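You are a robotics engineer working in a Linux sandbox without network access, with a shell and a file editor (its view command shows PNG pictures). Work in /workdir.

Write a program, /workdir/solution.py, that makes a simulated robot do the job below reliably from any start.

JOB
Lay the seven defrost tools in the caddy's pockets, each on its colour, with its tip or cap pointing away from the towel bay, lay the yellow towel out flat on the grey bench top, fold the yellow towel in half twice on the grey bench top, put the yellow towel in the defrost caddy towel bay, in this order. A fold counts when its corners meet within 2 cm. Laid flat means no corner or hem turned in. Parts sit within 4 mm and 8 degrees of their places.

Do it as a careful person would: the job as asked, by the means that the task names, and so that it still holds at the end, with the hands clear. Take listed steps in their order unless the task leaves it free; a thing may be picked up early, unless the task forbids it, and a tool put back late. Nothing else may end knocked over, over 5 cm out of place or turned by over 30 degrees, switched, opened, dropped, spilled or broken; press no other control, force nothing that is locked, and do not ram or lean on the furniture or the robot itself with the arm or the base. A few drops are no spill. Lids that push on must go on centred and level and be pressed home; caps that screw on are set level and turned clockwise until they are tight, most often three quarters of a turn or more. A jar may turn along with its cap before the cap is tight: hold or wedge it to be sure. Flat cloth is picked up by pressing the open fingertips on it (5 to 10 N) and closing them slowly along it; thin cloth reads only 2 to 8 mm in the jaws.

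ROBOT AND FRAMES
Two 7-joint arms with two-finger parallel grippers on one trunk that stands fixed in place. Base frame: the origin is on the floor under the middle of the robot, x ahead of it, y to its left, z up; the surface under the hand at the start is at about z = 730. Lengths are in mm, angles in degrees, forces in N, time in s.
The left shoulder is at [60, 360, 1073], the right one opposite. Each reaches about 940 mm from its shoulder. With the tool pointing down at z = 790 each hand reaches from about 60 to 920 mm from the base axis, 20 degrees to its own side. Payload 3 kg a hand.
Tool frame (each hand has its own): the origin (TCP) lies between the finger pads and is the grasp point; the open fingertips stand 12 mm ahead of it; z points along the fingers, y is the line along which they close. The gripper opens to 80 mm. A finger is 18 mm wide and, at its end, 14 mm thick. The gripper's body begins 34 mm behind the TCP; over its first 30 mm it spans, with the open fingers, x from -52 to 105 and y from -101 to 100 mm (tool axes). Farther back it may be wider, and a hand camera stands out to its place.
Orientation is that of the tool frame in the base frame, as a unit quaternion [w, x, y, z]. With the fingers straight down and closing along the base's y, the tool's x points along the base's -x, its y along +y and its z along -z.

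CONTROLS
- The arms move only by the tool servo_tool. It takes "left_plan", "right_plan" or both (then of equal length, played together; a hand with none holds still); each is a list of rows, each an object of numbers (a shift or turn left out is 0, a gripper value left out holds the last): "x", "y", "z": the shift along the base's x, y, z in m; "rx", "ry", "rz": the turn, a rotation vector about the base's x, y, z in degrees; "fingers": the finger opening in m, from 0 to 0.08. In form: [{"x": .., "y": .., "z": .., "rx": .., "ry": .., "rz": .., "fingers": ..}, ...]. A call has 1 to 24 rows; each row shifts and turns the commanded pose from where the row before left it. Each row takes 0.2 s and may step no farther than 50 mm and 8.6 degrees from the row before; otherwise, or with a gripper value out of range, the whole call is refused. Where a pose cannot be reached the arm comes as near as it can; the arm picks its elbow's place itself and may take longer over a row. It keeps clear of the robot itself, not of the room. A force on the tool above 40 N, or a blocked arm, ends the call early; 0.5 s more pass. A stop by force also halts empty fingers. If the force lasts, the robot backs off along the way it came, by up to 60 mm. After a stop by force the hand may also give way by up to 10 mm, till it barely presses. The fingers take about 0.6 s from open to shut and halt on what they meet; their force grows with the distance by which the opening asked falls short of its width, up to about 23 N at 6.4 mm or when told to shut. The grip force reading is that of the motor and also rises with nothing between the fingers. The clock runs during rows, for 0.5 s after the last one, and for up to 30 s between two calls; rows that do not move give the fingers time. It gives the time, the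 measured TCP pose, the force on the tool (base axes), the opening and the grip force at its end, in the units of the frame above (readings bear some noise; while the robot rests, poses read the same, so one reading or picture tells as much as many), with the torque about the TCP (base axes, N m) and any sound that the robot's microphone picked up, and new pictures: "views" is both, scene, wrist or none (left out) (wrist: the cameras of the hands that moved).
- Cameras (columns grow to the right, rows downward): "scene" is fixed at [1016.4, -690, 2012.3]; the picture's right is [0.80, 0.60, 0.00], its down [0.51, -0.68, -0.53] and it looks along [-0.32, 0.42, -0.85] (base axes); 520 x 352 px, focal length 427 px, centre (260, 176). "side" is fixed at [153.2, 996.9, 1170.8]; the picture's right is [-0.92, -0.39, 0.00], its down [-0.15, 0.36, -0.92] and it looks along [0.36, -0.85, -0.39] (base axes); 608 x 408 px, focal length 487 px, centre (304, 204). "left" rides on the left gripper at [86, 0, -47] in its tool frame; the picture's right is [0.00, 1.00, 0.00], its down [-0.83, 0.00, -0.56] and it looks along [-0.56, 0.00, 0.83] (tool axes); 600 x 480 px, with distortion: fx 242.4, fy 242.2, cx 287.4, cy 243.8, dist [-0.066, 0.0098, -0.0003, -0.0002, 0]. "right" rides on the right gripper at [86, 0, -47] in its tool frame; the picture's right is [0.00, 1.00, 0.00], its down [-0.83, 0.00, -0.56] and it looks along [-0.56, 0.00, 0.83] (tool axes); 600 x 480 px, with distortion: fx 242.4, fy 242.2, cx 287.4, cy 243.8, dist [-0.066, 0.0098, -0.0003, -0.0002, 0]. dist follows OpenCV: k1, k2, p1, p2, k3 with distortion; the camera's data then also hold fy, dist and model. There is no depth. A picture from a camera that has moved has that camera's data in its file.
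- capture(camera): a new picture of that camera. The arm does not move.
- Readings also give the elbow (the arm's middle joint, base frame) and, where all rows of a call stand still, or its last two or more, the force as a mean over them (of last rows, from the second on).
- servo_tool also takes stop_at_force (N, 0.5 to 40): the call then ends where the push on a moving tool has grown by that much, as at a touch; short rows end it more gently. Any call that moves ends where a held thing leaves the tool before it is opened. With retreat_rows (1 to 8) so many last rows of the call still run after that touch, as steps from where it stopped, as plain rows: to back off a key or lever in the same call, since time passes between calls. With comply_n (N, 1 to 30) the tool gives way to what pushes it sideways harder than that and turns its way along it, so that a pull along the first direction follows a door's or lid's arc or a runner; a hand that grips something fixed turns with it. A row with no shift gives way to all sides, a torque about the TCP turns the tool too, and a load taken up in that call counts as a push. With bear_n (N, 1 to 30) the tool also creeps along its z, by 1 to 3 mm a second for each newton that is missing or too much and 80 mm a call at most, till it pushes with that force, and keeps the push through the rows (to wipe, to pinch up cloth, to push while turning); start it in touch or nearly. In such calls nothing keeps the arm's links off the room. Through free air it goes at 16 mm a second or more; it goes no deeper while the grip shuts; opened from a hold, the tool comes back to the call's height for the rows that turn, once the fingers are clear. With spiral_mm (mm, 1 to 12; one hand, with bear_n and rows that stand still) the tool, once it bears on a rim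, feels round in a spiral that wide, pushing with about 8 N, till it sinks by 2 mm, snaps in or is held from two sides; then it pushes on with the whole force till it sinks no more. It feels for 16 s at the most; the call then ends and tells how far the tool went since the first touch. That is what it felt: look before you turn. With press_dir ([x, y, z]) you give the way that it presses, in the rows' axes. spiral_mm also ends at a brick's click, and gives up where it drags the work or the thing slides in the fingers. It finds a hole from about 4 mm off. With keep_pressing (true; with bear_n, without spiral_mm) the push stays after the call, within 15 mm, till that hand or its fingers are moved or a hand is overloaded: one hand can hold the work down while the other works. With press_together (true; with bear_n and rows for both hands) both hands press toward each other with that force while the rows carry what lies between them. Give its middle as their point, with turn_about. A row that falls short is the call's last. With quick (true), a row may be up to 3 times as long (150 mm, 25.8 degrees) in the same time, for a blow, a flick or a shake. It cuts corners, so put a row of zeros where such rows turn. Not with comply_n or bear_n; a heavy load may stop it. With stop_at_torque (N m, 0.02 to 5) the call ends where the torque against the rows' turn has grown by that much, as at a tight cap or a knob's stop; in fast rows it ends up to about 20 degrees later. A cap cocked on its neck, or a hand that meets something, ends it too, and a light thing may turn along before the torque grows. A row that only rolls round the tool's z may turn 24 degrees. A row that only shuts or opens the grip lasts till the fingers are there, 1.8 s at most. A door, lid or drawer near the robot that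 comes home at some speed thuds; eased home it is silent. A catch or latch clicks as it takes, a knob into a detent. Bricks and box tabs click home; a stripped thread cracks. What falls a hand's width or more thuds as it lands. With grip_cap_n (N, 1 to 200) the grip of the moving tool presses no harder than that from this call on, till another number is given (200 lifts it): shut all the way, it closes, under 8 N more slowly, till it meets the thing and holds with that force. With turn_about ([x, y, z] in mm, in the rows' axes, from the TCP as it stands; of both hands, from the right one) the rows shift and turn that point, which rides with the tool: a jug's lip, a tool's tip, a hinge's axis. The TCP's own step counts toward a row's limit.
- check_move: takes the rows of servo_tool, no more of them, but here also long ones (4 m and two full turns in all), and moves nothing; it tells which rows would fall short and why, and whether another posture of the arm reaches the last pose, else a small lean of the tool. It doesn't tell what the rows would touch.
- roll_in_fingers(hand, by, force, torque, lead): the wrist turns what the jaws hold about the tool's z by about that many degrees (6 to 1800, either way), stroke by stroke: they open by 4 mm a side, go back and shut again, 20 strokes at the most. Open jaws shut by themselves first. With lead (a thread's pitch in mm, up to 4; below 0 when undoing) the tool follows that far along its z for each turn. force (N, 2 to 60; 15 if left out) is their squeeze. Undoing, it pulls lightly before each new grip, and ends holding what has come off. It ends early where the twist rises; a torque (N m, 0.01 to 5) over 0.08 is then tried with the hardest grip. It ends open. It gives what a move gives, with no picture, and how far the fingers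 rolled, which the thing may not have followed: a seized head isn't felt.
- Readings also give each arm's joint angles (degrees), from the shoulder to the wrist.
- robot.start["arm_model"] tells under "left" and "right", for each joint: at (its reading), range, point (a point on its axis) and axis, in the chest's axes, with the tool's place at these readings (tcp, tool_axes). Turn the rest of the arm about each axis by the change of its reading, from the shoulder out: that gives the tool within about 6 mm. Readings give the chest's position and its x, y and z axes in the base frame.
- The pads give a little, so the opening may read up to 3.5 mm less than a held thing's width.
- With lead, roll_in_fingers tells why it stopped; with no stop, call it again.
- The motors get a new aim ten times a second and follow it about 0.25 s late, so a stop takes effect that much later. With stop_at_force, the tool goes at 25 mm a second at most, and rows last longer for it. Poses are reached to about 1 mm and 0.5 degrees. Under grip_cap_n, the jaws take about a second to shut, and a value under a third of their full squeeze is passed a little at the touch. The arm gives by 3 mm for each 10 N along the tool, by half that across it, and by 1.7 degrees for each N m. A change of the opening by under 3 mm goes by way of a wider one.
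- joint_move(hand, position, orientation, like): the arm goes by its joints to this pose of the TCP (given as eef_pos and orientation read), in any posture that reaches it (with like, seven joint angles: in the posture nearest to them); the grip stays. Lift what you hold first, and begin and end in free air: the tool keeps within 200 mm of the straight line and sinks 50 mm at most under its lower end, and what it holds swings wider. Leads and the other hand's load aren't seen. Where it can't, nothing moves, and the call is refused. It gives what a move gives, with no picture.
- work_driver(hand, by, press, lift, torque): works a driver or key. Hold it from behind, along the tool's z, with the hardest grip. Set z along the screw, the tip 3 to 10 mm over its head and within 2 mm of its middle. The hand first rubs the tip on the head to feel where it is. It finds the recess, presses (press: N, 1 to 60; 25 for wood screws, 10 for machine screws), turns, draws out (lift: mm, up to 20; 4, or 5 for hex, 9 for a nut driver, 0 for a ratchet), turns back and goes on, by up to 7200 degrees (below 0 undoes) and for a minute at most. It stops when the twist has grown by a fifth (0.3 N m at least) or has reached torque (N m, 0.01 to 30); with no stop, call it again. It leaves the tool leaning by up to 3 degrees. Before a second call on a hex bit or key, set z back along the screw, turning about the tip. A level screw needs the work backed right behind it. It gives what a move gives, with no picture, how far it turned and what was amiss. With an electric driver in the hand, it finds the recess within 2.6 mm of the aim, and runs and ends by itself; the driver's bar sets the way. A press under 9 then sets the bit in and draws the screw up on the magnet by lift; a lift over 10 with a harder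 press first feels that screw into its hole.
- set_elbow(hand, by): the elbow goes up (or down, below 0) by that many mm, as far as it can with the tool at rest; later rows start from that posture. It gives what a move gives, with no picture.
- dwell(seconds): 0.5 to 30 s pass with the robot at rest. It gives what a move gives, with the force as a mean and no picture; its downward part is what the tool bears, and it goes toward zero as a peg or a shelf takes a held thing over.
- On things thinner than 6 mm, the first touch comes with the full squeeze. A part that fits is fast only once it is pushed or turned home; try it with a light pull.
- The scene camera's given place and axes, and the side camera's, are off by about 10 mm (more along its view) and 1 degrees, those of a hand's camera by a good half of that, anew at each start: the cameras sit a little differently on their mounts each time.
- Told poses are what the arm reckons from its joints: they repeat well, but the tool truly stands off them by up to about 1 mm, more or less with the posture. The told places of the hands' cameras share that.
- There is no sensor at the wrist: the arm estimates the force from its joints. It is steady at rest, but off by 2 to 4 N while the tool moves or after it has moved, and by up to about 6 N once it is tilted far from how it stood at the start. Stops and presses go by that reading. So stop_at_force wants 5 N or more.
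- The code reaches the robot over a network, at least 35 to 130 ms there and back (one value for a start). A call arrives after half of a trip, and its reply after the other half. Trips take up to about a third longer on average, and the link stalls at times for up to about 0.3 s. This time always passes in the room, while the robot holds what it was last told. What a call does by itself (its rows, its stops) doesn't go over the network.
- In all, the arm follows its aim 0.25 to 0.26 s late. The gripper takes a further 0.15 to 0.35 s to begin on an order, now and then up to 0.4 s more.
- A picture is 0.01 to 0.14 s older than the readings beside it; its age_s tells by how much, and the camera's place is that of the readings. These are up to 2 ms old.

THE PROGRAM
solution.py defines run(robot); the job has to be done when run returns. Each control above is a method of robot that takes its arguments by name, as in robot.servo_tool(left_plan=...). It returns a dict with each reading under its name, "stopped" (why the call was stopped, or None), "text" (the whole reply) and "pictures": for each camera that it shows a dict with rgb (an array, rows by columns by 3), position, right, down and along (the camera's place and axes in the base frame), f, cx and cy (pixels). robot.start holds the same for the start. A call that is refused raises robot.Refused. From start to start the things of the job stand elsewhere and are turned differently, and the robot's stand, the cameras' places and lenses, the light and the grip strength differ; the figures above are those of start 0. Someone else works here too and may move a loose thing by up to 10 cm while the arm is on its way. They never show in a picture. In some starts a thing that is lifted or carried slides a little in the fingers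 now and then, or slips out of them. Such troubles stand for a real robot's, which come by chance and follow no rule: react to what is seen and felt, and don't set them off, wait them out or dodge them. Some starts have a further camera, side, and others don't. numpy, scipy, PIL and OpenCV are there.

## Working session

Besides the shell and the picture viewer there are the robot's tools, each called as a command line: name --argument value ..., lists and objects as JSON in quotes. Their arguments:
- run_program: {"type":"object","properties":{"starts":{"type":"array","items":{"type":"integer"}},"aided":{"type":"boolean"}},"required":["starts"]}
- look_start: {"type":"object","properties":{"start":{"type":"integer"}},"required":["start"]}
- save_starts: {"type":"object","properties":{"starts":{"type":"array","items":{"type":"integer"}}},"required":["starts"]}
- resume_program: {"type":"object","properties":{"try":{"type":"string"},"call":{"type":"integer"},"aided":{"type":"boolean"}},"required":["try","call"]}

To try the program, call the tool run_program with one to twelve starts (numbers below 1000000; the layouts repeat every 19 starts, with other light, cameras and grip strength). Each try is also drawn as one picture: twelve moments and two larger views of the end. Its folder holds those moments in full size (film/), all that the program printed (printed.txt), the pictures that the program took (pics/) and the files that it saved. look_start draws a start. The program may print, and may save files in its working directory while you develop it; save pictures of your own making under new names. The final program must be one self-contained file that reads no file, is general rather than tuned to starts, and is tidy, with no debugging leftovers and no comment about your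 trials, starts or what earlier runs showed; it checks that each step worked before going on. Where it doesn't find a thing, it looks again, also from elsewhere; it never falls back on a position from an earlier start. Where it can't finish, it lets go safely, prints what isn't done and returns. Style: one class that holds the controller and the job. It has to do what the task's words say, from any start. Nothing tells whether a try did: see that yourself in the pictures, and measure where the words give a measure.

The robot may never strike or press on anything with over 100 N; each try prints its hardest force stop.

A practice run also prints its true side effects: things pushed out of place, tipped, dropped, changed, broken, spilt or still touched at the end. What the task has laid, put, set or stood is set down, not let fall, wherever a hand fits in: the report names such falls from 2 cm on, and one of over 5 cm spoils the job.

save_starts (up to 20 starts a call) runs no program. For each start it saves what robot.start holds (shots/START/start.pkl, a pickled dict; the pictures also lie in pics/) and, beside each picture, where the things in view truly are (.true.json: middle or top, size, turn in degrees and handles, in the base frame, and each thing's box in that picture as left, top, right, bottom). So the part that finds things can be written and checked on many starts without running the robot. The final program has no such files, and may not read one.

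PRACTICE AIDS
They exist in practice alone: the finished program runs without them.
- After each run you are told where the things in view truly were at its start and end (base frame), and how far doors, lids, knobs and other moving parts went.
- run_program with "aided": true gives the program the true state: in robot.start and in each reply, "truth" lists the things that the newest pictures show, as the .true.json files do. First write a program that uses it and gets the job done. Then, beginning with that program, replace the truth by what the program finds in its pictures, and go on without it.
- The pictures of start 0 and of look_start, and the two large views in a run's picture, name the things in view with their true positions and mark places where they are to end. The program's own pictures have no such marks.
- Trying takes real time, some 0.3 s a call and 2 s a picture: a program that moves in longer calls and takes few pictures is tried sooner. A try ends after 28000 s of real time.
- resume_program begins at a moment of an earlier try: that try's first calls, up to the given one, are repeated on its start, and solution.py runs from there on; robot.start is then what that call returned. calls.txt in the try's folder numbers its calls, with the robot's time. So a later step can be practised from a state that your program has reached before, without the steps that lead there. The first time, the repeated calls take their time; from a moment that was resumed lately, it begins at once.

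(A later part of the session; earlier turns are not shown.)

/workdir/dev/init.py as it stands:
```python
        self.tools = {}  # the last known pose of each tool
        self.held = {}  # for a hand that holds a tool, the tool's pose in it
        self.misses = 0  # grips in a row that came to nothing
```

View /workdir/dev/m1.png

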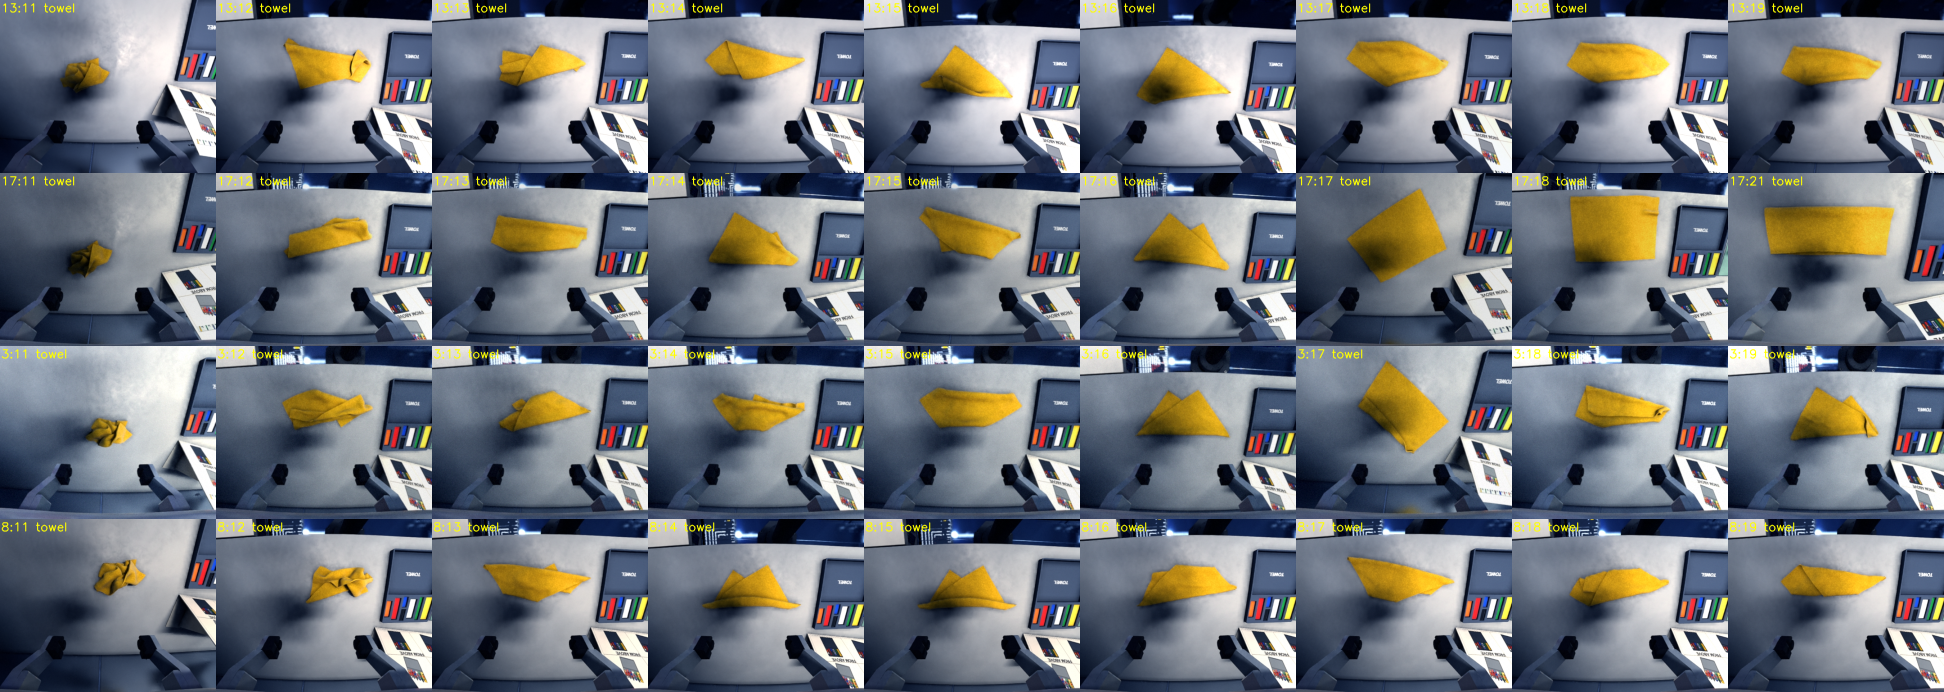

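```bash
cd /workdir; for r in runs/024_* runs/017_*; do grep -B2 -A2 'STOP' $r/log.txt | grep -v truth | sed 's/array//g; s/np\.//g; s/  */ /g' | awk -v r=${r#runs/} '/STOP/{print r, prev, "|", $0} {prev=substr($0,1,70)}' | grep -v 'changed by as much' | cut -c1-210; done; grep -h 'while laying' runs/024_*/log.txt | cut -c1-120 | sort | uniq -c
```

```text
024_start0 [13 c41 t0 r323] DRAW [ 437.8 -465.1] |  STOP 47 stopped in row 3 (right hand): the held thing left the tool; the commanded pose is now the measured one
024_start0 [14 c61 t0 r527] SPREAD [([484.7, -59.9]), ([ 492. , -486.1])] (426.21 |  STOP 69 stopped in row 3 (right hand): the held thing left the tool; the commanded pose is now the measured one
024_start0 [15 c83 t0 r699] TURN [ 382.3 -229.1] (([609. , -59.5]), ([ 602.1, -54 |  STOP 90 stopped in row 3 (right hand): the held thing left the tool; the commanded pose is now the measured one
024_start10 [13 c42 t0 r315] DRAW [ 583.9 -428.4] |  STOP 48 stopped in row 1 (right hand): the force on the tool passed its limit at 40 N (the readings are from after the
024_start10  STOP 48 stopped in row 1 (right hand): the force on the tool passed i |  STOP 49 stopped in row 2 (right hand): the force on the tool passed its limit at 40 N (the readings are from after the
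024_start10 [14 c58 t0 r455] SPREAD [([547.4, -20.1]), ([ 526.2, -451. ])] (428.0, |  STOP 66 stopped in row 1 (left hand): the force on the tool passed its limit at 40 N (the readings are from after the 
024_start10  STOP 66 stopped in row 1 (left hand): the force on the tool passed it |  STOP 67 stopped in row 2 (left hand): the force on the tool passed its limit at 40 N (the readings are from after the 
024_start10 [15 c76 t0 r578] SPREAD [([626.6, -42.2]), ([ 622.4, -468.4])] (426.14 |  STOP 84 stopped in row 1 (left hand): the force on the tool passed its limit at 40 N (the readings are from after the 
024_start10 [16 c94 t0 r704] DRAW [ 663.1 -489.4] |  STOP 99 stopped in row 2 (right hand): the force on the tool passed its limit at 40 N (the readings are from after the
024_start10 [18 c126 t0 r968] SPREAD [([551.7, -13.9]), ([ 598.4, -443.2])] (428.0 |  STOP 134 stopped in row 1 (left hand): the force on the tool passed its limit at 40 N (the readings are from after the 
024_start10  STOP 134 stopped in row 1 (left hand): the force on the tool passed i |  STOP 135 stopped in row 2 (left hand): the force on the tool passed its limit at 40 N (the readings are from after the 
024_start11 [13 c42 t0 r321] DRAW [ 549.7 -467.3] |  STOP 48 stopped in row 3 (right hand): the held thing left the tool; the commanded pose is now the measured one
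024_start11 [14 c62 t0 r484] SPREAD [([597.9, -57.3]), ([ 595.7, -487.7])] (428.0, |  STOP 70 stopped in row 3 (right hand): the held thing left the tool; the commanded pose is now the measured one
024_start11 [15 c83 t0 r649] TURN [ 476.2 -221.5] (([720., -60.]), ([ 687.3, -552. |  STOP 90 stopped in row 3 (right hand): the held thing left the tool; the commanded pose is now the measured one
024_start11 [15 c96 t198 r710] pinch [] [('right', ([ 505.4, -227.5, 755.8]), 86,  |  STOP 97 stopped in row 21 (right hand): the force on the tool passed its limit at 40 N (the readings are from after th
024_start11 [18 c133 t0 r1059] SPREAD [([601.4, -57.9]), ([ 546.3, -463.7])] (420. |  STOP 141 stopped in row 1 (right hand): the force on the tool passed its limit at 40 N (the readings are from after the
024_start11  STOP 141 stopped in row 1 (right hand): the force on the tool passed  |  STOP 142 stopped in row 2 (right hand): the force on the tool passed its limit at 40 N (the readings are from after the
024_start13 [15 c71 t0 r674] SPREAD [([ 539.9, -117.2]), ([ 535.3, -524.9])] (420. |  STOP 79 stopped in row 1 (left hand): the force on the tool passed its limit at 40 N (the readings are from after the 
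024_start13  STOP 79 stopped in row 1 (left hand): the force on the tool passed it |  STOP 80 stopped in row 2 (left hand): the force on the tool passed its limit at 40 N (the readings are from after the 
024_start13 [16 c88 t0 r788] SPREAD [([ 672.5, -141.4]), ([ 618.6, -548. ])] (420. |  STOP 96 stopped in row 1 (right hand): the force on the tool passed its limit at 40 N (the readings are from after the
024_start13  STOP 96 stopped in row 1 (right hand): the force on the tool passed i |  STOP 97 stopped in row 2 (right hand): the force on the tool passed its limit at 40 N (the readings are from after the
024_start13 [18 c119 t0 r1069] DRAW [ 524.1 -592. ] |  STOP 125 stopped in row 3 (right hand): the held thing left the tool; the commanded pose is now the measured one
024_start16 [14 c55 t0 r488] SPREAD [([531.5, -60. ]), ([ 536.4, -485. ])] (425.06 |  STOP 61 stopped in row 3 (left hand): the force on the tool passed its limit at 40 N (the readings are from after the 
024_start16  STOP 61 stopped in row 3 (left hand): the force on the tool passed it |  STOP 63 stopped in row 1 (left hand): the force on the tool passed its limit at 40 N (the readings are from after the 
024_start16  STOP 63 stopped in row 1 (left hand): the force on the tool passed it |  STOP 64 stopped in row 2 (left hand): the force on the tool passed its limit at 40 N (the readings are from after the 
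024_start16 [15 c84 t172 r684] pinch [] [('right', ([ 457.8, -233.2, 756. ]), 87,  |  STOP 85 stopped in row 21 (right hand): the held thing left the tool; the commanded pose is now the measured one
024_start17 [16 c84 t0 r765] SPREAD [([ 553.7, -118.4]), ([ 473.1, -528.8])] (420. |  STOP 93 stopped in row 3 (right hand): the held thing left the tool; the commanded pose is now the measured one
024_start2 [14 c61 t128 r544] pinch ['right'] [('right', ([ 492.3, -462.7, 758.3] |  STOP 67 stopped in row 3 (right hand): the held thing left the tool; the commanded pose is now the measured one
024_start2 [15 c81 t0 r718] DRAW [ 550.6 -508.1] |  STOP 87 stopped in row 3 (right hand): the held thing left the tool; the commanded pose is now the measured one
024_start2 [17 c115 t0 r1005] SPREAD [([496.8, -82.9]), ([ 518.6, -498.1])] (420. |  STOP 123 stopped in row 3 (right hand): the held thing left the tool; the commanded pose is now the measured one
024_start3 [16 c89 t0 r687] SPREAD [([581.8, -63.4]), ([ 563.9, -491.2])] (428.0, |  STOP 98 stopped in row 3 (right hand): the held thing left the tool; the commanded pose is now the measured one
024_start3 [20 c158 t350 r1270] pinch [] [('right', ([ 494. , -360.8, 756.5]), 93 |  STOP 159 stopped in row 22 (right hand): the force on the tool passed its limit at 40 N (the readings are from after th
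024_start6 [15 c71 t0 r620] SPREAD [([563., -81.]), ([ 560.8, -522.3])] (428.0, 2 |  STOP 79 stopped in row 1 (left hand): the force on the tool passed its limit at 40 N (the readings are from after the 
024_start8 [15 c71 t0 r624] SPREAD [([581.8, -85.5]), ([ 578.2, -512.1])] (426.54 |  STOP 78 stopped in row 2 (right hand): the force on the tool passed its limit at 40 N (the readings are from after the
024_start8 [16 c87 t0 r734] DRAW [ 580.2 -550.1] |  STOP 92 stopped in row 1 (right hand): the force on the tool passed its limit at 40 N (the readings are from after the
024_start8 [17 c102 t0 r863] DRAW [ 613.3 -520. ] |  STOP 107 stopped in row 2 (right hand): the force on the tool passed its limit at 40 N (the readings are from after the
024_start8 [19 c131 t0 r1109] DRAW [ 557.1 -517.1] |  STOP 137 stopped in row 3 (right hand): the held thing left the tool; the commanded pose is now the measured one
024_start9 [14 c55 t0 r507] DRAW [ 455.7 -429.8] |  STOP 61 stopped in row 3 (right hand): the held thing left the tool; the commanded pose is now the measured one
017_start1 [15 c78 t0 r578] TURN [ 371.2 -224.7] (([615., -62.]), ([ 603. , -540. |  STOP 85 stopped in row 3 (right hand): the held thing left the tool; the commanded pose is now the measured one
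017_start12 [14 c54 t0 r366] SPREAD [([ 484.1, -117.1]), ([ 550.7, -512.7])] (420. |  STOP 62 stopped in row 3 (right hand): the held thing left the tool; the commanded pose is now the measured one
017_start12 [15 c75 t0 r596] SPREAD [([ 575.1, -137.3]), ([ 577. , -552.7])] (420. |  STOP 83 stopped in row 3 (right hand): the held thing left the tool; the commanded pose is now the measured one
017_start12 [16 c97 t0 r814] TURN [ 350.1 -425.7] (([ 585.1, -113.5]), ([ 578.4, - |  STOP 104 stopped in row 3 (right hand): the held thing left the tool; the commanded pose is now the measured one
017_start12 [17 c116 t0 r933] DRAW [ 615.6 -581.3] |  STOP 122 stopped in row 3 (right hand): the held thing left the tool; the commanded pose is now the measured one
017_start18 [14 c56 t0 r420] SPREAD [([523., -10.]), ([ 524.5, -436.2])] (426.1970 |  STOP 64 stopped in row 3 (right hand): the held thing left the tool; the commanded pose is now the measured one
017_start4 [14 c56 t0 r385] SPREAD [([609.2, -59.7]), ([ 586.7, -493.7])] (428.0, |  STOP 64 stopped in row 3 (right hand): the held thing left the tool; the commanded pose is now the measured one
017_start7 [14 c55 t0 r352] SPREAD [([ 478.5, -117.6]), ([ 399. , -536.1])] (425. |  STOP 63 stopped in row 1 (left hand): the force on the tool passed its limit at 40 N (the readings are from after the 
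      1 while laying the towel out: stopped in row 21 (right hand): the force on the tool passed its limit at 40 N (the readings
      1 while laying the towel out: stopped in row 21 (right hand): the held thing left the tool; the commanded pose is now the 
      1 while laying the towel out: stopped in row 22 (right hand): the force on the tool passed its limit at 40 N (the readings
      1 while laying the towel out: the right hand did not get to its place
```

```bash
cd /workdir; ls; ls dev; wc -l dev/*.py; cat dev/build.py; cat dev/harness.py; cat dev/sol.sh; cat dev/lg.sh
```

```text
dev
pics
runs
shots
solution.py
start0
__pycache__
bench.py
build.py
cal1.pkl
cloth.py
core.py
counter
cs.py
e1.py
e2.py
e3.py
e4.py
e5.py
e6.py
ed.py
fold.py
harness.py
init.py
job.py
lg.sh
lib.py
m1.png
m2.png
mont.py
see.py
seetools.py
seetools_028.py
shapes.py
show.py
showm.py
sol.sh
summ.py
t1.py
t10.py
t11.py
t12.py
t13.py
t14.py
t15.py
t16.py
t17.py
t18.py
t19.py
t2.py
t20.py
t21.py
t22.py
t23.py
t24.py
t25.py
t3.py
t4.py
t5.py
t6.py
t7.py
t8.py
t9.py
toolconst.py
tools.py
tools_028.py
tools_old.py
vs.py
    36 dev/bench.py
     8 dev/build.py
   381 dev/cloth.py
   330 dev/core.py
    12 dev/cs.py
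    17 dev/e1.py
     8 dev/e2.py
    97 dev/e3.py
    25 dev/e4.py
    42 dev/e5.py
    31 dev/e6.py
     4 dev/ed.py
    81 dev/fold.py
    64 dev/harness.py
     3 dev/init.py
  1536 dev/job.py
    96 dev/lib.py
    12 dev/mont.py
   110 dev/see.py
   222 dev/seetools.py
   210 dev/seetools_028.py
    49 dev/shapes.py
    13 dev/show.py
    14 dev/showm.py
     9 dev/summ.py
    15 dev/t1.py
    24 dev/t10.py
    26 dev/t11.py
    14 dev/t12.py
    20 dev/t13.py
     9 dev/t14.py
    14 dev/t15.py
    13 dev/t16.py
    27 dev/t17.py
    12 dev/t18.py
    18 dev/t19.py
    18 dev/t2.py
    45 dev/t20.py
     6 dev/t21.py
    16 dev/t22.py
    11 dev/t23.py
    20 dev/t24.py
     4 dev/t25.py
    33 dev/t3.py
    10 dev/t4.py
     7 dev/t5.py
    13 dev/t6.py
    18 dev/t7.py
    14 dev/t8.py
     7 dev/t9.py
    15 dev/toolconst.py
   343 dev/tools.py
   332 dev/tools_028.py
   253 dev/tools_old.py
    18 dev/vs.py
  4785 total
import sys,os
d='/workdir/dev/'
rd=lambda n:open(d+n).read() if os.path.exists(d+n) else ''
s=rd('core.py').replace('#TOOLCONST\n',rd('toolconst.py')).replace('#SHAPES\n',rd('shapes.py')).replace('        #INIT\n',rd('init.py'))
for n in ('see.py','seetools.py','tools.py','cloth.py','fold.py','main.py'):
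    if rd(n): s+='\n'+rd(n)
open(d+'job.py','w').write(s)
if len(sys.argv)>1: open('/workdir/solution.py','w').write(s)
import sys,time,pickle,builtins,os,functools
import numpy as np, cv2
sys.path.insert(0,'/workdir/dev')
import job
from job import *
_lf=open('log.txt','a',buffering=1)
def log(*a): builtins.print(*a,file=_lf)
job.print=log
np.set_printoptions(precision=1,suppress=True,linewidth=200)
class Spy:
    def __init__(s,r): s.r=r; s.n=0; s.start=r.start; s.Refused=r.Refused; s.truth={}; s.note(r.start); s.time=0
    def note(s,rep):
        for t in rep.get('truth') or []: s.truth[t['name']]=t
        s.time=rep.get('time',0)
    def __getattr__(s,k):
        f=getattr(s.r,k)
        def g(**kw):
            s.n+=1; rep=f(**kw); s.note(rep); s.last=rep
            if rep.get('stopped'): log('   STOP',s.n,rep['stopped'][:110])
            return rep
        return g
class Dev(DefrostJob):
    trace=('pinch','draw_out','spread','fold_once','is_flat')
    def __init__(s,robot):
        super().__init__(Spy(robot)); s.t0=time.time(); s.k=0; s.tag=''; s.most=10; s.p=dict(b=30.,arch=[(.06,.1),(.2,.22),(.4,.31),(.6,.32),(.8,.23),(.94,.09),(1.,0.)],a2=22.,b2=41.,w2=56.,roll=7.,n3=10.); os.makedirs('v',exist_ok=True)
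    def photograph(s,hand):
        v=super().photograph(hand); d=dict(v); d['truth']=s.robot.last.get('truth'); d['tag']=s.tag; d['n']=s.robot.n
        d['mount']=s.mount[hand].copy(); d['caddy']=s.caddy; d['rgb']=cv2.imencode('.png',v['rgb'])[1]
        pickle.dump(d,open('v/%03d.pkl'%s.k,'wb')); v['k']=s.k; s.k+=1
        return v
    def say(s,*a): log('[%d c%d t%.0f r%.0f]'%(s.k,s.robot.n,s.robot.time,time.time()-s.t0),*a)
    def tw(s):
        t=s.robot.truth.get('yellow towel')
        return (np.array(t['own_corners']).astype(int).tolist(),t['lies_open']) if t else None
    def find_towel(s,e,*a,**k):
        s.tag='towel'; t=super().find_towel(e,*a,**k); b,sd,f=s.rectangle_of(t)
        s.say('towel area %.2f'%(t['area']/120000),sd,'fault %.0f'%f,[(c['at'].astype(int).tolist(),int(c['angle']),'S' if c['square'] else '') for c in t['corners']]); log('      truth',s.tw())
        return t
    def pinch(s,grips,*a,**k):
        r=super().pinch(grips,*a,**k); s.say('  pinch',r,[(h,s.position(h),round(g[1]),s.opening(h),s.state[h+'_grasp_force']) for h,g in grips.items()]); return r
    def turn_over(s,e,ends): s.say('TURN',e['at'],ends); return super().turn_over(e,ends)
    def follow(s,paths,**k):
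        try: return super().follow(paths,**k)
        except Trouble:
            for h in paths: log('      FAIL',h,'want',paths[h][-1][0],'at',s.position(h),s.state[h+'_joint angles'],s.state[h+'_elbow'])
            log('      ',[l for l in s.state['text'].split('\n') if 'short' in l or 'reach' in l]); raise
    def draw_out(s,t,tip): s.say('DRAW',tip and tip['at']); return super().draw_out(t,tip)
    def spread(s,grips,finals,*a): s.say('SPREAD',[g[0] for g in grips.values()],a); return super().spread(grips,finals,*a)
    def corner_shift(s,h,e,l):
        s.tag='shift'; r=super().corner_shift(h,e,l); s.say('  shift',h,e,r,s.tw()[0]); return r
    def lay_over(s,T,*a): super().lay_over(T,*a); s.say('  laid',[s.position(h) for h in T])
    def park(s,h):
        e=s.state[h+'_joint angles']; n=s.has_drifted(h); super().park(h)
        if n: log('      straighten',h,e,s.state[h+'_joint angles'])
    def calibrate(s):
        s.tag='cal'; super().calibrate(); s.say('CAL',s.caddy.round(2).tolist(),{h:m.round(2).tolist() for h,m in s.mount.items()}); s.keep()
    def keep(s): pickle.dump((s.caddy,s.mount),open('cal.pkl','wb'))
    def recall(s,run): s.caddy,s.mount=pickle.load(open('/workdir/runs/%s/cal.pkl'%run,'rb')); s.keep()
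    def true_caddy(s):
        b=s.robot.truth['defrost caddy towel bay']; s.caddy=np.array([b['top'][0]+72,b['top'][1],0.])
def guard(f):
    import traceback
    try: f()
    except Exception: log(traceback.format_exc()); builtins.print(traceback.format_exc()[-90:])
#!/bin/bash
printf "import sys\nsys.path.insert(0,'/workdir/dev')\nfrom $1 import *\ndef run(robot):\n    $2\n" > /workdir/solution.py
#!/bin/bash
for r in "$@"; do echo "== $r"; grep -v -e truth -e '^ *File' -e '\^\^' -e '^    [a-z]' -e Traceback $r/log.txt | sed 's/array//g; s/np\.//g; s/stopped in //; s/the force on the tool passed its limit at//; s/(the readings.*//; s/; the commanded.*//; s/  */ /g' | cut -c1-${W:-170}; done
```

```bash
cd /workdir; cat dev/core.py
```

```text
"""Packs the defrost caddy: seven tools into their pockets, then the towel, laid flat and folded twice."""
from contextlib import suppress

import cv2
import numpy as np
from scipy.optimize import least_squares
from scipy.spatial.transform import Rotation

HANDS = ("left", "right")
SHOULDER = {"left": np.array([60.0, 360.0, 1073.0]), "right": np.array([60.0, -360.0, 1073.0])}
# How far a hand can turn about the vertical, counted from the line from its shoulder.
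WRIST_TURN = {"left": (-198.0, 108.0), "right": (-108.0, 198.0)}
REACH, TUCKED = 700.0, 195.0  # most and least from shoulder to wrist
TIP = 12.0  # fingertips ahead of the TCP
CAMERA_AT = np.array([86.0, 0.0, -47.0])
CAMERA_LEAN = 34.2
UP = np.array([0.0, 0.0, 1.0])
BENCH = 730.0

TOWEL_LONG, TOWEL_SHORT, CLOTH = 400.0, 300.0, 4.0
HEM_GRIP = (14.0, 28.0)  # a long hem is pinched this far in from the hem and from the side
#TOOLCONST


class Trouble(Exception):
    """A step did not go as planned."""


def turn(axis, degrees):
    """Rotation matrix about an axis, given as a letter or a vector."""
    axis = np.eye(3)["xyz".index(axis)] if isinstance(axis, str) else unit(axis)
    return Rotation.from_rotvec(axis * np.radians(degrees)).as_matrix()


def down(yaw=0.0, pitch=0.0):
    """Hand pointing down; its camera looks toward yaw, and more steeply with a positive pitch."""
    return turn("z", yaw) @ turn("y", pitch) @ np.diag([-1.0, 1.0, -1.0])


def unit(v):
    v = np.asarray(v, float)
    return v / max(np.linalg.norm(v), 1e-9)


def heading(v):
    return float(np.degrees(np.arctan2(v[1], v[0])))


def toward(degrees):
    return np.array([np.cos(np.radians(degrees)), np.sin(np.radians(degrees))])


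def wrap(degrees, period=360.0):
    return (degrees + period / 2) % period - period / 2


def at(xy, z):
    return np.array([xy[0], xy[1], z], float)


def cross2(a, b):
    return a[..., 0] * b[..., 1] - a[..., 1] * b[..., 0]


def angle_between(a, b):
    return float(np.degrees(np.arccos(np.clip(unit(a) @ unit(b), -1, 1))))
#SHAPES


class DefrostJob:
    def __init__(self, robot):
        self.robot = robot
        self.state = robot.start
        self.mount = {hand: np.zeros(6) for hand in HANDS}
        self.caddy = None
        #INIT

    # ------------------------------------------------------------------ arms

    def position(self, hand):
        return np.array(self.state[hand + "_eef_pos"], float)

    def rotation(self, hand):
        w, x, y, z = self.state[hand + "_orientation"]
        return Rotation.from_quat([x, y, z, w]).as_matrix()

    def opening(self, hand):
        return self.state[hand + "_opening"]

    def force(self, hand):
        return np.array(self.state[hand + "_contact_force"], float)

    @staticmethod
    def stretch(hand, position, rotation):
        """Distance from the shoulder to the wrist with the tool at this pose."""
        axis = rotation[:, 2]
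        offset = position - 207.0 * axis - SHOULDER[hand]
        along = offset @ axis
        return float(np.hypot(along, np.linalg.norm(offset - along * axis) - 88.0))

    def within_reach(self, hand, position, rotation, most=40.0):
        """The rotation, leant toward the shoulder or away from it by as much as the arm needs."""
        axis = np.cross(position - SHOULDER[hand], UP)
        way = 1.0 if self.stretch(hand, position, rotation) > REACH else -1.0
        for lean in np.arange(0.0, most + 1.0, 2.0):
            leant = turn(axis, way * lean) @ rotation
            if TUCKED <= self.stretch(hand, position, leant) <= REACH:
                break
        return leant

    @staticmethod
    def wrist_turn(hand, position, yaw):
        """The wrist's turn for this yaw, taken in the 360 degrees around the middle of its range."""
        middle = sum(WRIST_TURN[hand]) / 2
        return middle + wrap(yaw - heading(position[:2] - SHOULDER[hand][:2]) - middle)

    def wrist_room(self, hand, position, yaw):
        low, high = WRIST_TURN[hand]
        value = self.wrist_turn(hand, position, yaw)
        return min(value - low, high - value)

    def unwind(self, hand, position, rotation):
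        """Splits a rotation into a lean and a yaw that does not jump within the wrist's range."""
        swing = np.cross(-UP, rotation[:, 2])
        lean = unit(swing) * np.arccos(np.clip(-rotation[2, 2], -1, 1))
        upright = Rotation.from_rotvec(-lean).as_matrix() @ rotation
        yaw = heading(-upright[:, 0])
        return lean, self.wrist_turn(hand, position, yaw) + heading(position - SHOULDER[hand])

    def between(self, hand, start, end, share):
        """A pose on the way between two, turning the way that the wrist can."""
        (lean0, yaw0), (lean1, yaw1) = self.unwind(hand, *start), self.unwind(hand, *end)
        lean = Rotation.from_rotvec(lean0 + (lean1 - lean0) * share).as_matrix()
        return start[0] + (end[0] - start[0]) * share, lean @ down(yaw0 + (yaw1 - yaw0) * share)

    def servo(self, **arguments):
        self.state = self.robot.servo_tool(**arguments)
        return self.state["stopped"]

    def travel(self, paths, step=45.0, fingers=None, settle=0, **options):
        """Moves one or both hands through lists of (position, rotation); returns why it stopped, if it did."""
        poses = {hand: (self.position(hand), self.rotation(hand)) for hand in paths}
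        plans = {hand: [] for hand in paths}
        for index in range(len(next(iter(paths.values())))):
            ends, count = {}, 1
            for hand, path in paths.items():
                position, rotation = path[index]
                ends[hand] = (np.asarray(position, float), poses[hand][1] if rotation is None else rotation)
                if rotation is not None and self.stretch(hand, *ends[hand]) < TUCKED - 15.0:
                    raise Trouble(f"a place is too near the {hand} shoulder")
                (lean0, yaw0), (lean1, yaw1) = self.unwind(hand, *poses[hand]), self.unwind(hand, *ends[hand])
                swing = np.degrees(np.linalg.norm(lean1 - lean0))
                degrees = min(swing + abs(yaw1 - yaw0), 1.25 * np.hypot(swing, yaw1 - yaw0))
                distance = np.linalg.norm(ends[hand][0] - poses[hand][0])
                count = max(count, int(np.ceil(max(distance / step, degrees / 8.3))))
            for hand in paths:
                before = poses[hand]
                for row in range(1, count + 1):
                    after = self.between(hand, poses[hand], ends[hand], row / count)
                    spin = Rotation.from_matrix(after[1] @ before[1].T).as_rotvec(degrees=True)
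                    spin *= min(1.0, 8.55 / max(np.linalg.norm(spin), 1e-9))
                    values = np.concatenate([(after[0] - before[0]) / 1000.0, spin])
                    plans[hand].append(dict(zip(("x", "y", "z", "rx", "ry", "rz"), values.tolist())))
                    before = after
            poses = ends
        for plan in plans.values():
            plan.extend({} for _ in range(settle))
            if fingers is not None:
                plan[0]["fingers"] = float(np.clip(fingers, 0.0, 80.0)) / 1000.0
        for first in range(0, len(next(iter(plans.values()))), 24):
            stopped = self.servo(**{hand + "_plan": plan[first:first + 24] for hand, plan in plans.items()}, **options)
            if stopped:
                return stopped
        return None

    def follow(self, paths, tolerance=12.0, **options):
        """Like travel, but a stop or a pose that is not reached is trouble."""
        for _ in range(2):
            stopped = self.travel(paths, **options)
            if stopped:
                raise Trouble(stopped)
            short = [hand for hand, path in paths.items() if np.linalg.norm(self.position(hand) - path[-1][0]) > tolerance]
            if not short:
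                return
            if any(np.linalg.norm(self.force(hand)) > 12.0 for hand in paths):
                break
            paths = {hand: path[-1:] for hand, path in paths.items()}
        raise Trouble(f"the {short[0]} hand did not get to its place")

    def move(self, hand, position, rotation=None, **options):
        self.follow({hand: [(position, rotation)]}, **options)

    def hop(self, hand, position, rotation, clearance=130.0, **options):
        """Goes to a pose by way of a safe height over the bench."""
        here, path = self.position(hand), []
        level = BENCH + clearance
        if np.linalg.norm((position - here)[:2]) > 25.0 or angle_between(rotation[:, 1], self.rotation(hand)[:, 1]) > 10:
            if here[2] < level - 5.0:
                path.append((at(here, level), self.within_reach(hand, at(here, level), self.rotation(hand))))
            if position[2] < level - 5.0:
                path.append((at(position, level), self.within_reach(hand, at(position, level), rotation)))
        self.follow({hand: path + [(position, rotation)]}, **options)

    def set_fingers(self, hands, width, **options):
        return self.servo(**{hand + "_plan": [{"fingers": float(width) / 1000.0}] for hand in hands}, **options)

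    def bearing(self, hand):
        """The first joint's angle when the arm points straight at its hand."""
        return heading(self.position(hand) - SHOULDER[hand]) * (-1.0 if hand == "left" else 1.0)

    def has_drifted(self, hand):
        """Whether the arm's shoulder and elbow have wandered round from their plain posture."""
        joints = self.state[hand + "_joint angles"]
        return abs(joints[0] - self.bearing(hand)) > 50.0 or abs(joints[2]) > 50.0

    def park(self, hand):
        """Raises a hand out of the way, with the arm in its plain posture."""
        place = np.array([420.0, 440.0 if hand == "left" else -440.0, 1040.0])
        if np.linalg.norm(self.position(hand) - place) > 20.0:
            self.hop(hand, place, down(0.0), clearance=220.0, tolerance=60.0)
        if self.has_drifted(hand):
            try:
                self.state = self.robot.joint_move(hand=hand, position=place.tolist(), orientation=[0.0, 0.0, 1.0, 0.0],
                                                   like=[self.bearing(hand), 0.0, 0.0, 110.0, 0.0, 70.0, self.bearing(hand)])
            except self.robot.Refused:
                self.state = self.robot.set_elbow(hand=hand, by=200.0)

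    # --------------------------------------------------------------- cameras

    def photograph(self, hand):
        """A picture of a hand's camera, with the hand's pose and opening."""
        reply = self.robot.capture(camera=hand)
        if hand + "_eef_pos" in reply:
            self.state = {**self.state, **reply}
        return self.as_view(hand, reply["pictures"][hand])

    def as_view(self, hand, picture):
        axes = np.array([picture["right"], picture["down"], picture["along"]], float).T
        return {"hand": hand, "rgb": np.asarray(picture["rgb"]), "place": np.array(picture["position"], float),
                "axes": Rotation.from_matrix(axes).as_matrix(),
                "focal": np.array([picture["f"], picture.get("fy", picture["f"])], float),
                "centre": np.array([picture["cx"], picture["cy"]], float),
                "dist": np.array(picture.get("dist", np.zeros(5)), float),
                "tcp": self.position(hand), "tool": self.rotation(hand), "opening": self.opening(hand)}

    def camera(self, view, mount=None):
        """The camera's place and axes, corrected for how it sits on its mount."""
        mount = self.mount[view["hand"]] if mount is None else mount
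        axes = view["axes"] @ Rotation.from_rotvec(mount[3:], degrees=True).as_matrix()
        return view["place"] + view["axes"] @ mount[:3], axes

    def project(self, view, points, mount=None):
        """Pixels of points in the base frame; points that the lens cannot see land far outside."""
        place, axes = self.camera(view, mount)
        local = (np.asarray(points, float) - place) @ axes
        depth = np.maximum(local[..., 2], 1e-3)
        x, y = local[..., 0] / depth, local[..., 1] / depth
        k1, k2, p1, p2, k3 = view["dist"]
        r2 = np.minimum(x * x + y * y, 4.0)
        radial = 1 + r2 * (k1 + r2 * (k2 + r2 * k3))
        seen = np.stack([x * radial + 2 * p1 * x * y + p2 * (r2 + 2 * x * x),
                         y * radial + 2 * p2 * x * y + p1 * (r2 + 2 * y * y)], -1)
        return np.clip(seen * view["focal"] + view["centre"] - 0.5, -4000.0, 4000.0)

    def on_plane(self, view, pixels, z):
        """Where the rays through these pixels meet a level plane."""
        matrix = np.array([[view["focal"][0], 0, view["centre"][0] - 0.5],
                           [0, view["focal"][1], view["centre"][1] - 0.5], [0, 0, 1]])
        flat = cv2.undistortPoints(np.asarray(pixels, float).reshape(-1, 1, 2), matrix, view["dist"])[:, 0]
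        place, axes = self.camera(view)
        rays = np.column_stack([flat, np.ones(len(flat))]) @ axes.T
        return place + rays * ((z - place[2]) / np.minimum(rays[:, 2], -0.05))[:, None]

    def unblocked(self, view):
        """Mask of the pixels that the hand's own fingers and body do not cover."""
        mask = np.full(view["rgb"].shape[:2], 255, np.uint8)
        gap = view["opening"] / 2
        for side in (-1.0, 1.0):
            for z0, z1, inner, outer, half in ((13.0, -13.0, -1.0, 16.0, 11.0), (-11.0, -36.0, 4.0, 33.0, 13.0)):
                box = [(x, side * (gap + y), z) for x in (-half, half) for y in (inner, outer) for z in (z0, z1)]
                pixels = self.project(view, view["tcp"] + np.array(box) @ view["tool"].T)
                cv2.fillConvexPoly(mask, cv2.convexHull(np.round(pixels).astype(np.int32)), 0)
        rim = np.array([(24.0, y, -33.0) for y in np.linspace(-90.0, 90.0, 13)])
        pixels = self.project(view, view["tcp"] + rim @ view["tool"].T)
        mask[int(pixels[:, 1].min()):] = 0
        mask[:2] = mask[:, :2] = mask[:, -2:] = 0
        return cv2.erode(mask, np.ones((7, 7), np.uint8))

    def from_above(self, view, image, low, size, scale, z):
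        """An image of the view, redrawn on a level plane: rows run along x and columns along y from low."""
        rows, columns = np.mgrid[0:int(size[0] / scale), 0:int(size[1] / scale)]
        points = np.stack([low[0] + rows * scale, low[1] + columns * scale, np.full(rows.shape, float(z))], -1)
        pixels = self.project(view, points).astype(np.float32)
        return cv2.remap(image, pixels[..., 0], pixels[..., 1], cv2.INTER_LINEAR)

    def viewpoint(self, hand, target, height, yaw=0.0, pitch=20.0, ahead=16.0):
        """A pose within reach from which the target shows clear of the fingers, as steeply as may be."""
        for pitch in np.arange(pitch, -31.0, -5.0):
            rotation = down(yaw, pitch)
            back = height * np.tan(np.radians(CAMERA_LEAN - ahead - pitch))
            position = at(target[:2] - back * toward(yaw), BENCH + height) - rotation @ CAMERA_AT
            if self.stretch(hand, position, rotation) <= REACH - 10.0 and self.clears_leaflet(position, rotation):
                break
        return position, rotation

    def clears_leaflet(self, position, rotation):
        """Whether a hand at this pose keeps out of the space behind the caddy, where the leaflet stands."""
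        if self.caddy is None:
            return True
        body = [(x, y, z) for x, y in ((-50, -100), (-50, 100), (105, 0)) for z in (-34, -110)] + [(-65, 0, -200)]
        x, y, z = self.from_caddy(position + np.array(body) @ rotation.T).T
        return bool(np.all((x < 180.0 + 0.33 * z) | (z > 285.0) | (np.abs(y + 55.0) > 250.0)))

    def look(self, hand, target, height, yaw=0.0, pitch=20.0, ahead=16.0):
        if self.has_drifted(hand):
            self.park(hand)
        position, rotation = self.viewpoint(hand, np.asarray(target, float), height, yaw, pitch, ahead)
        self.hop(hand, position, rotation, fingers=80.0, tolerance=80.0, settle=1)
        return self.photograph(hand)

    def in_caddy(self, points):
        """Base coordinates of points given in the caddy's frame, whose x runs from the bay to the pockets."""
        points = np.asarray(points, float)
        size = points.shape[-1]
        return points @ turn("z", self.caddy[2])[:size, :size].T + at(self.caddy, BENCH)[:size]

    def from_caddy(self, points):
        """The caddy's coordinates of points given in the base frame."""
        size = points.shape[-1]
        return (points - at(self.caddy, BENCH)[:size]) @ turn("z", self.caddy[2])[:size, :size]
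```

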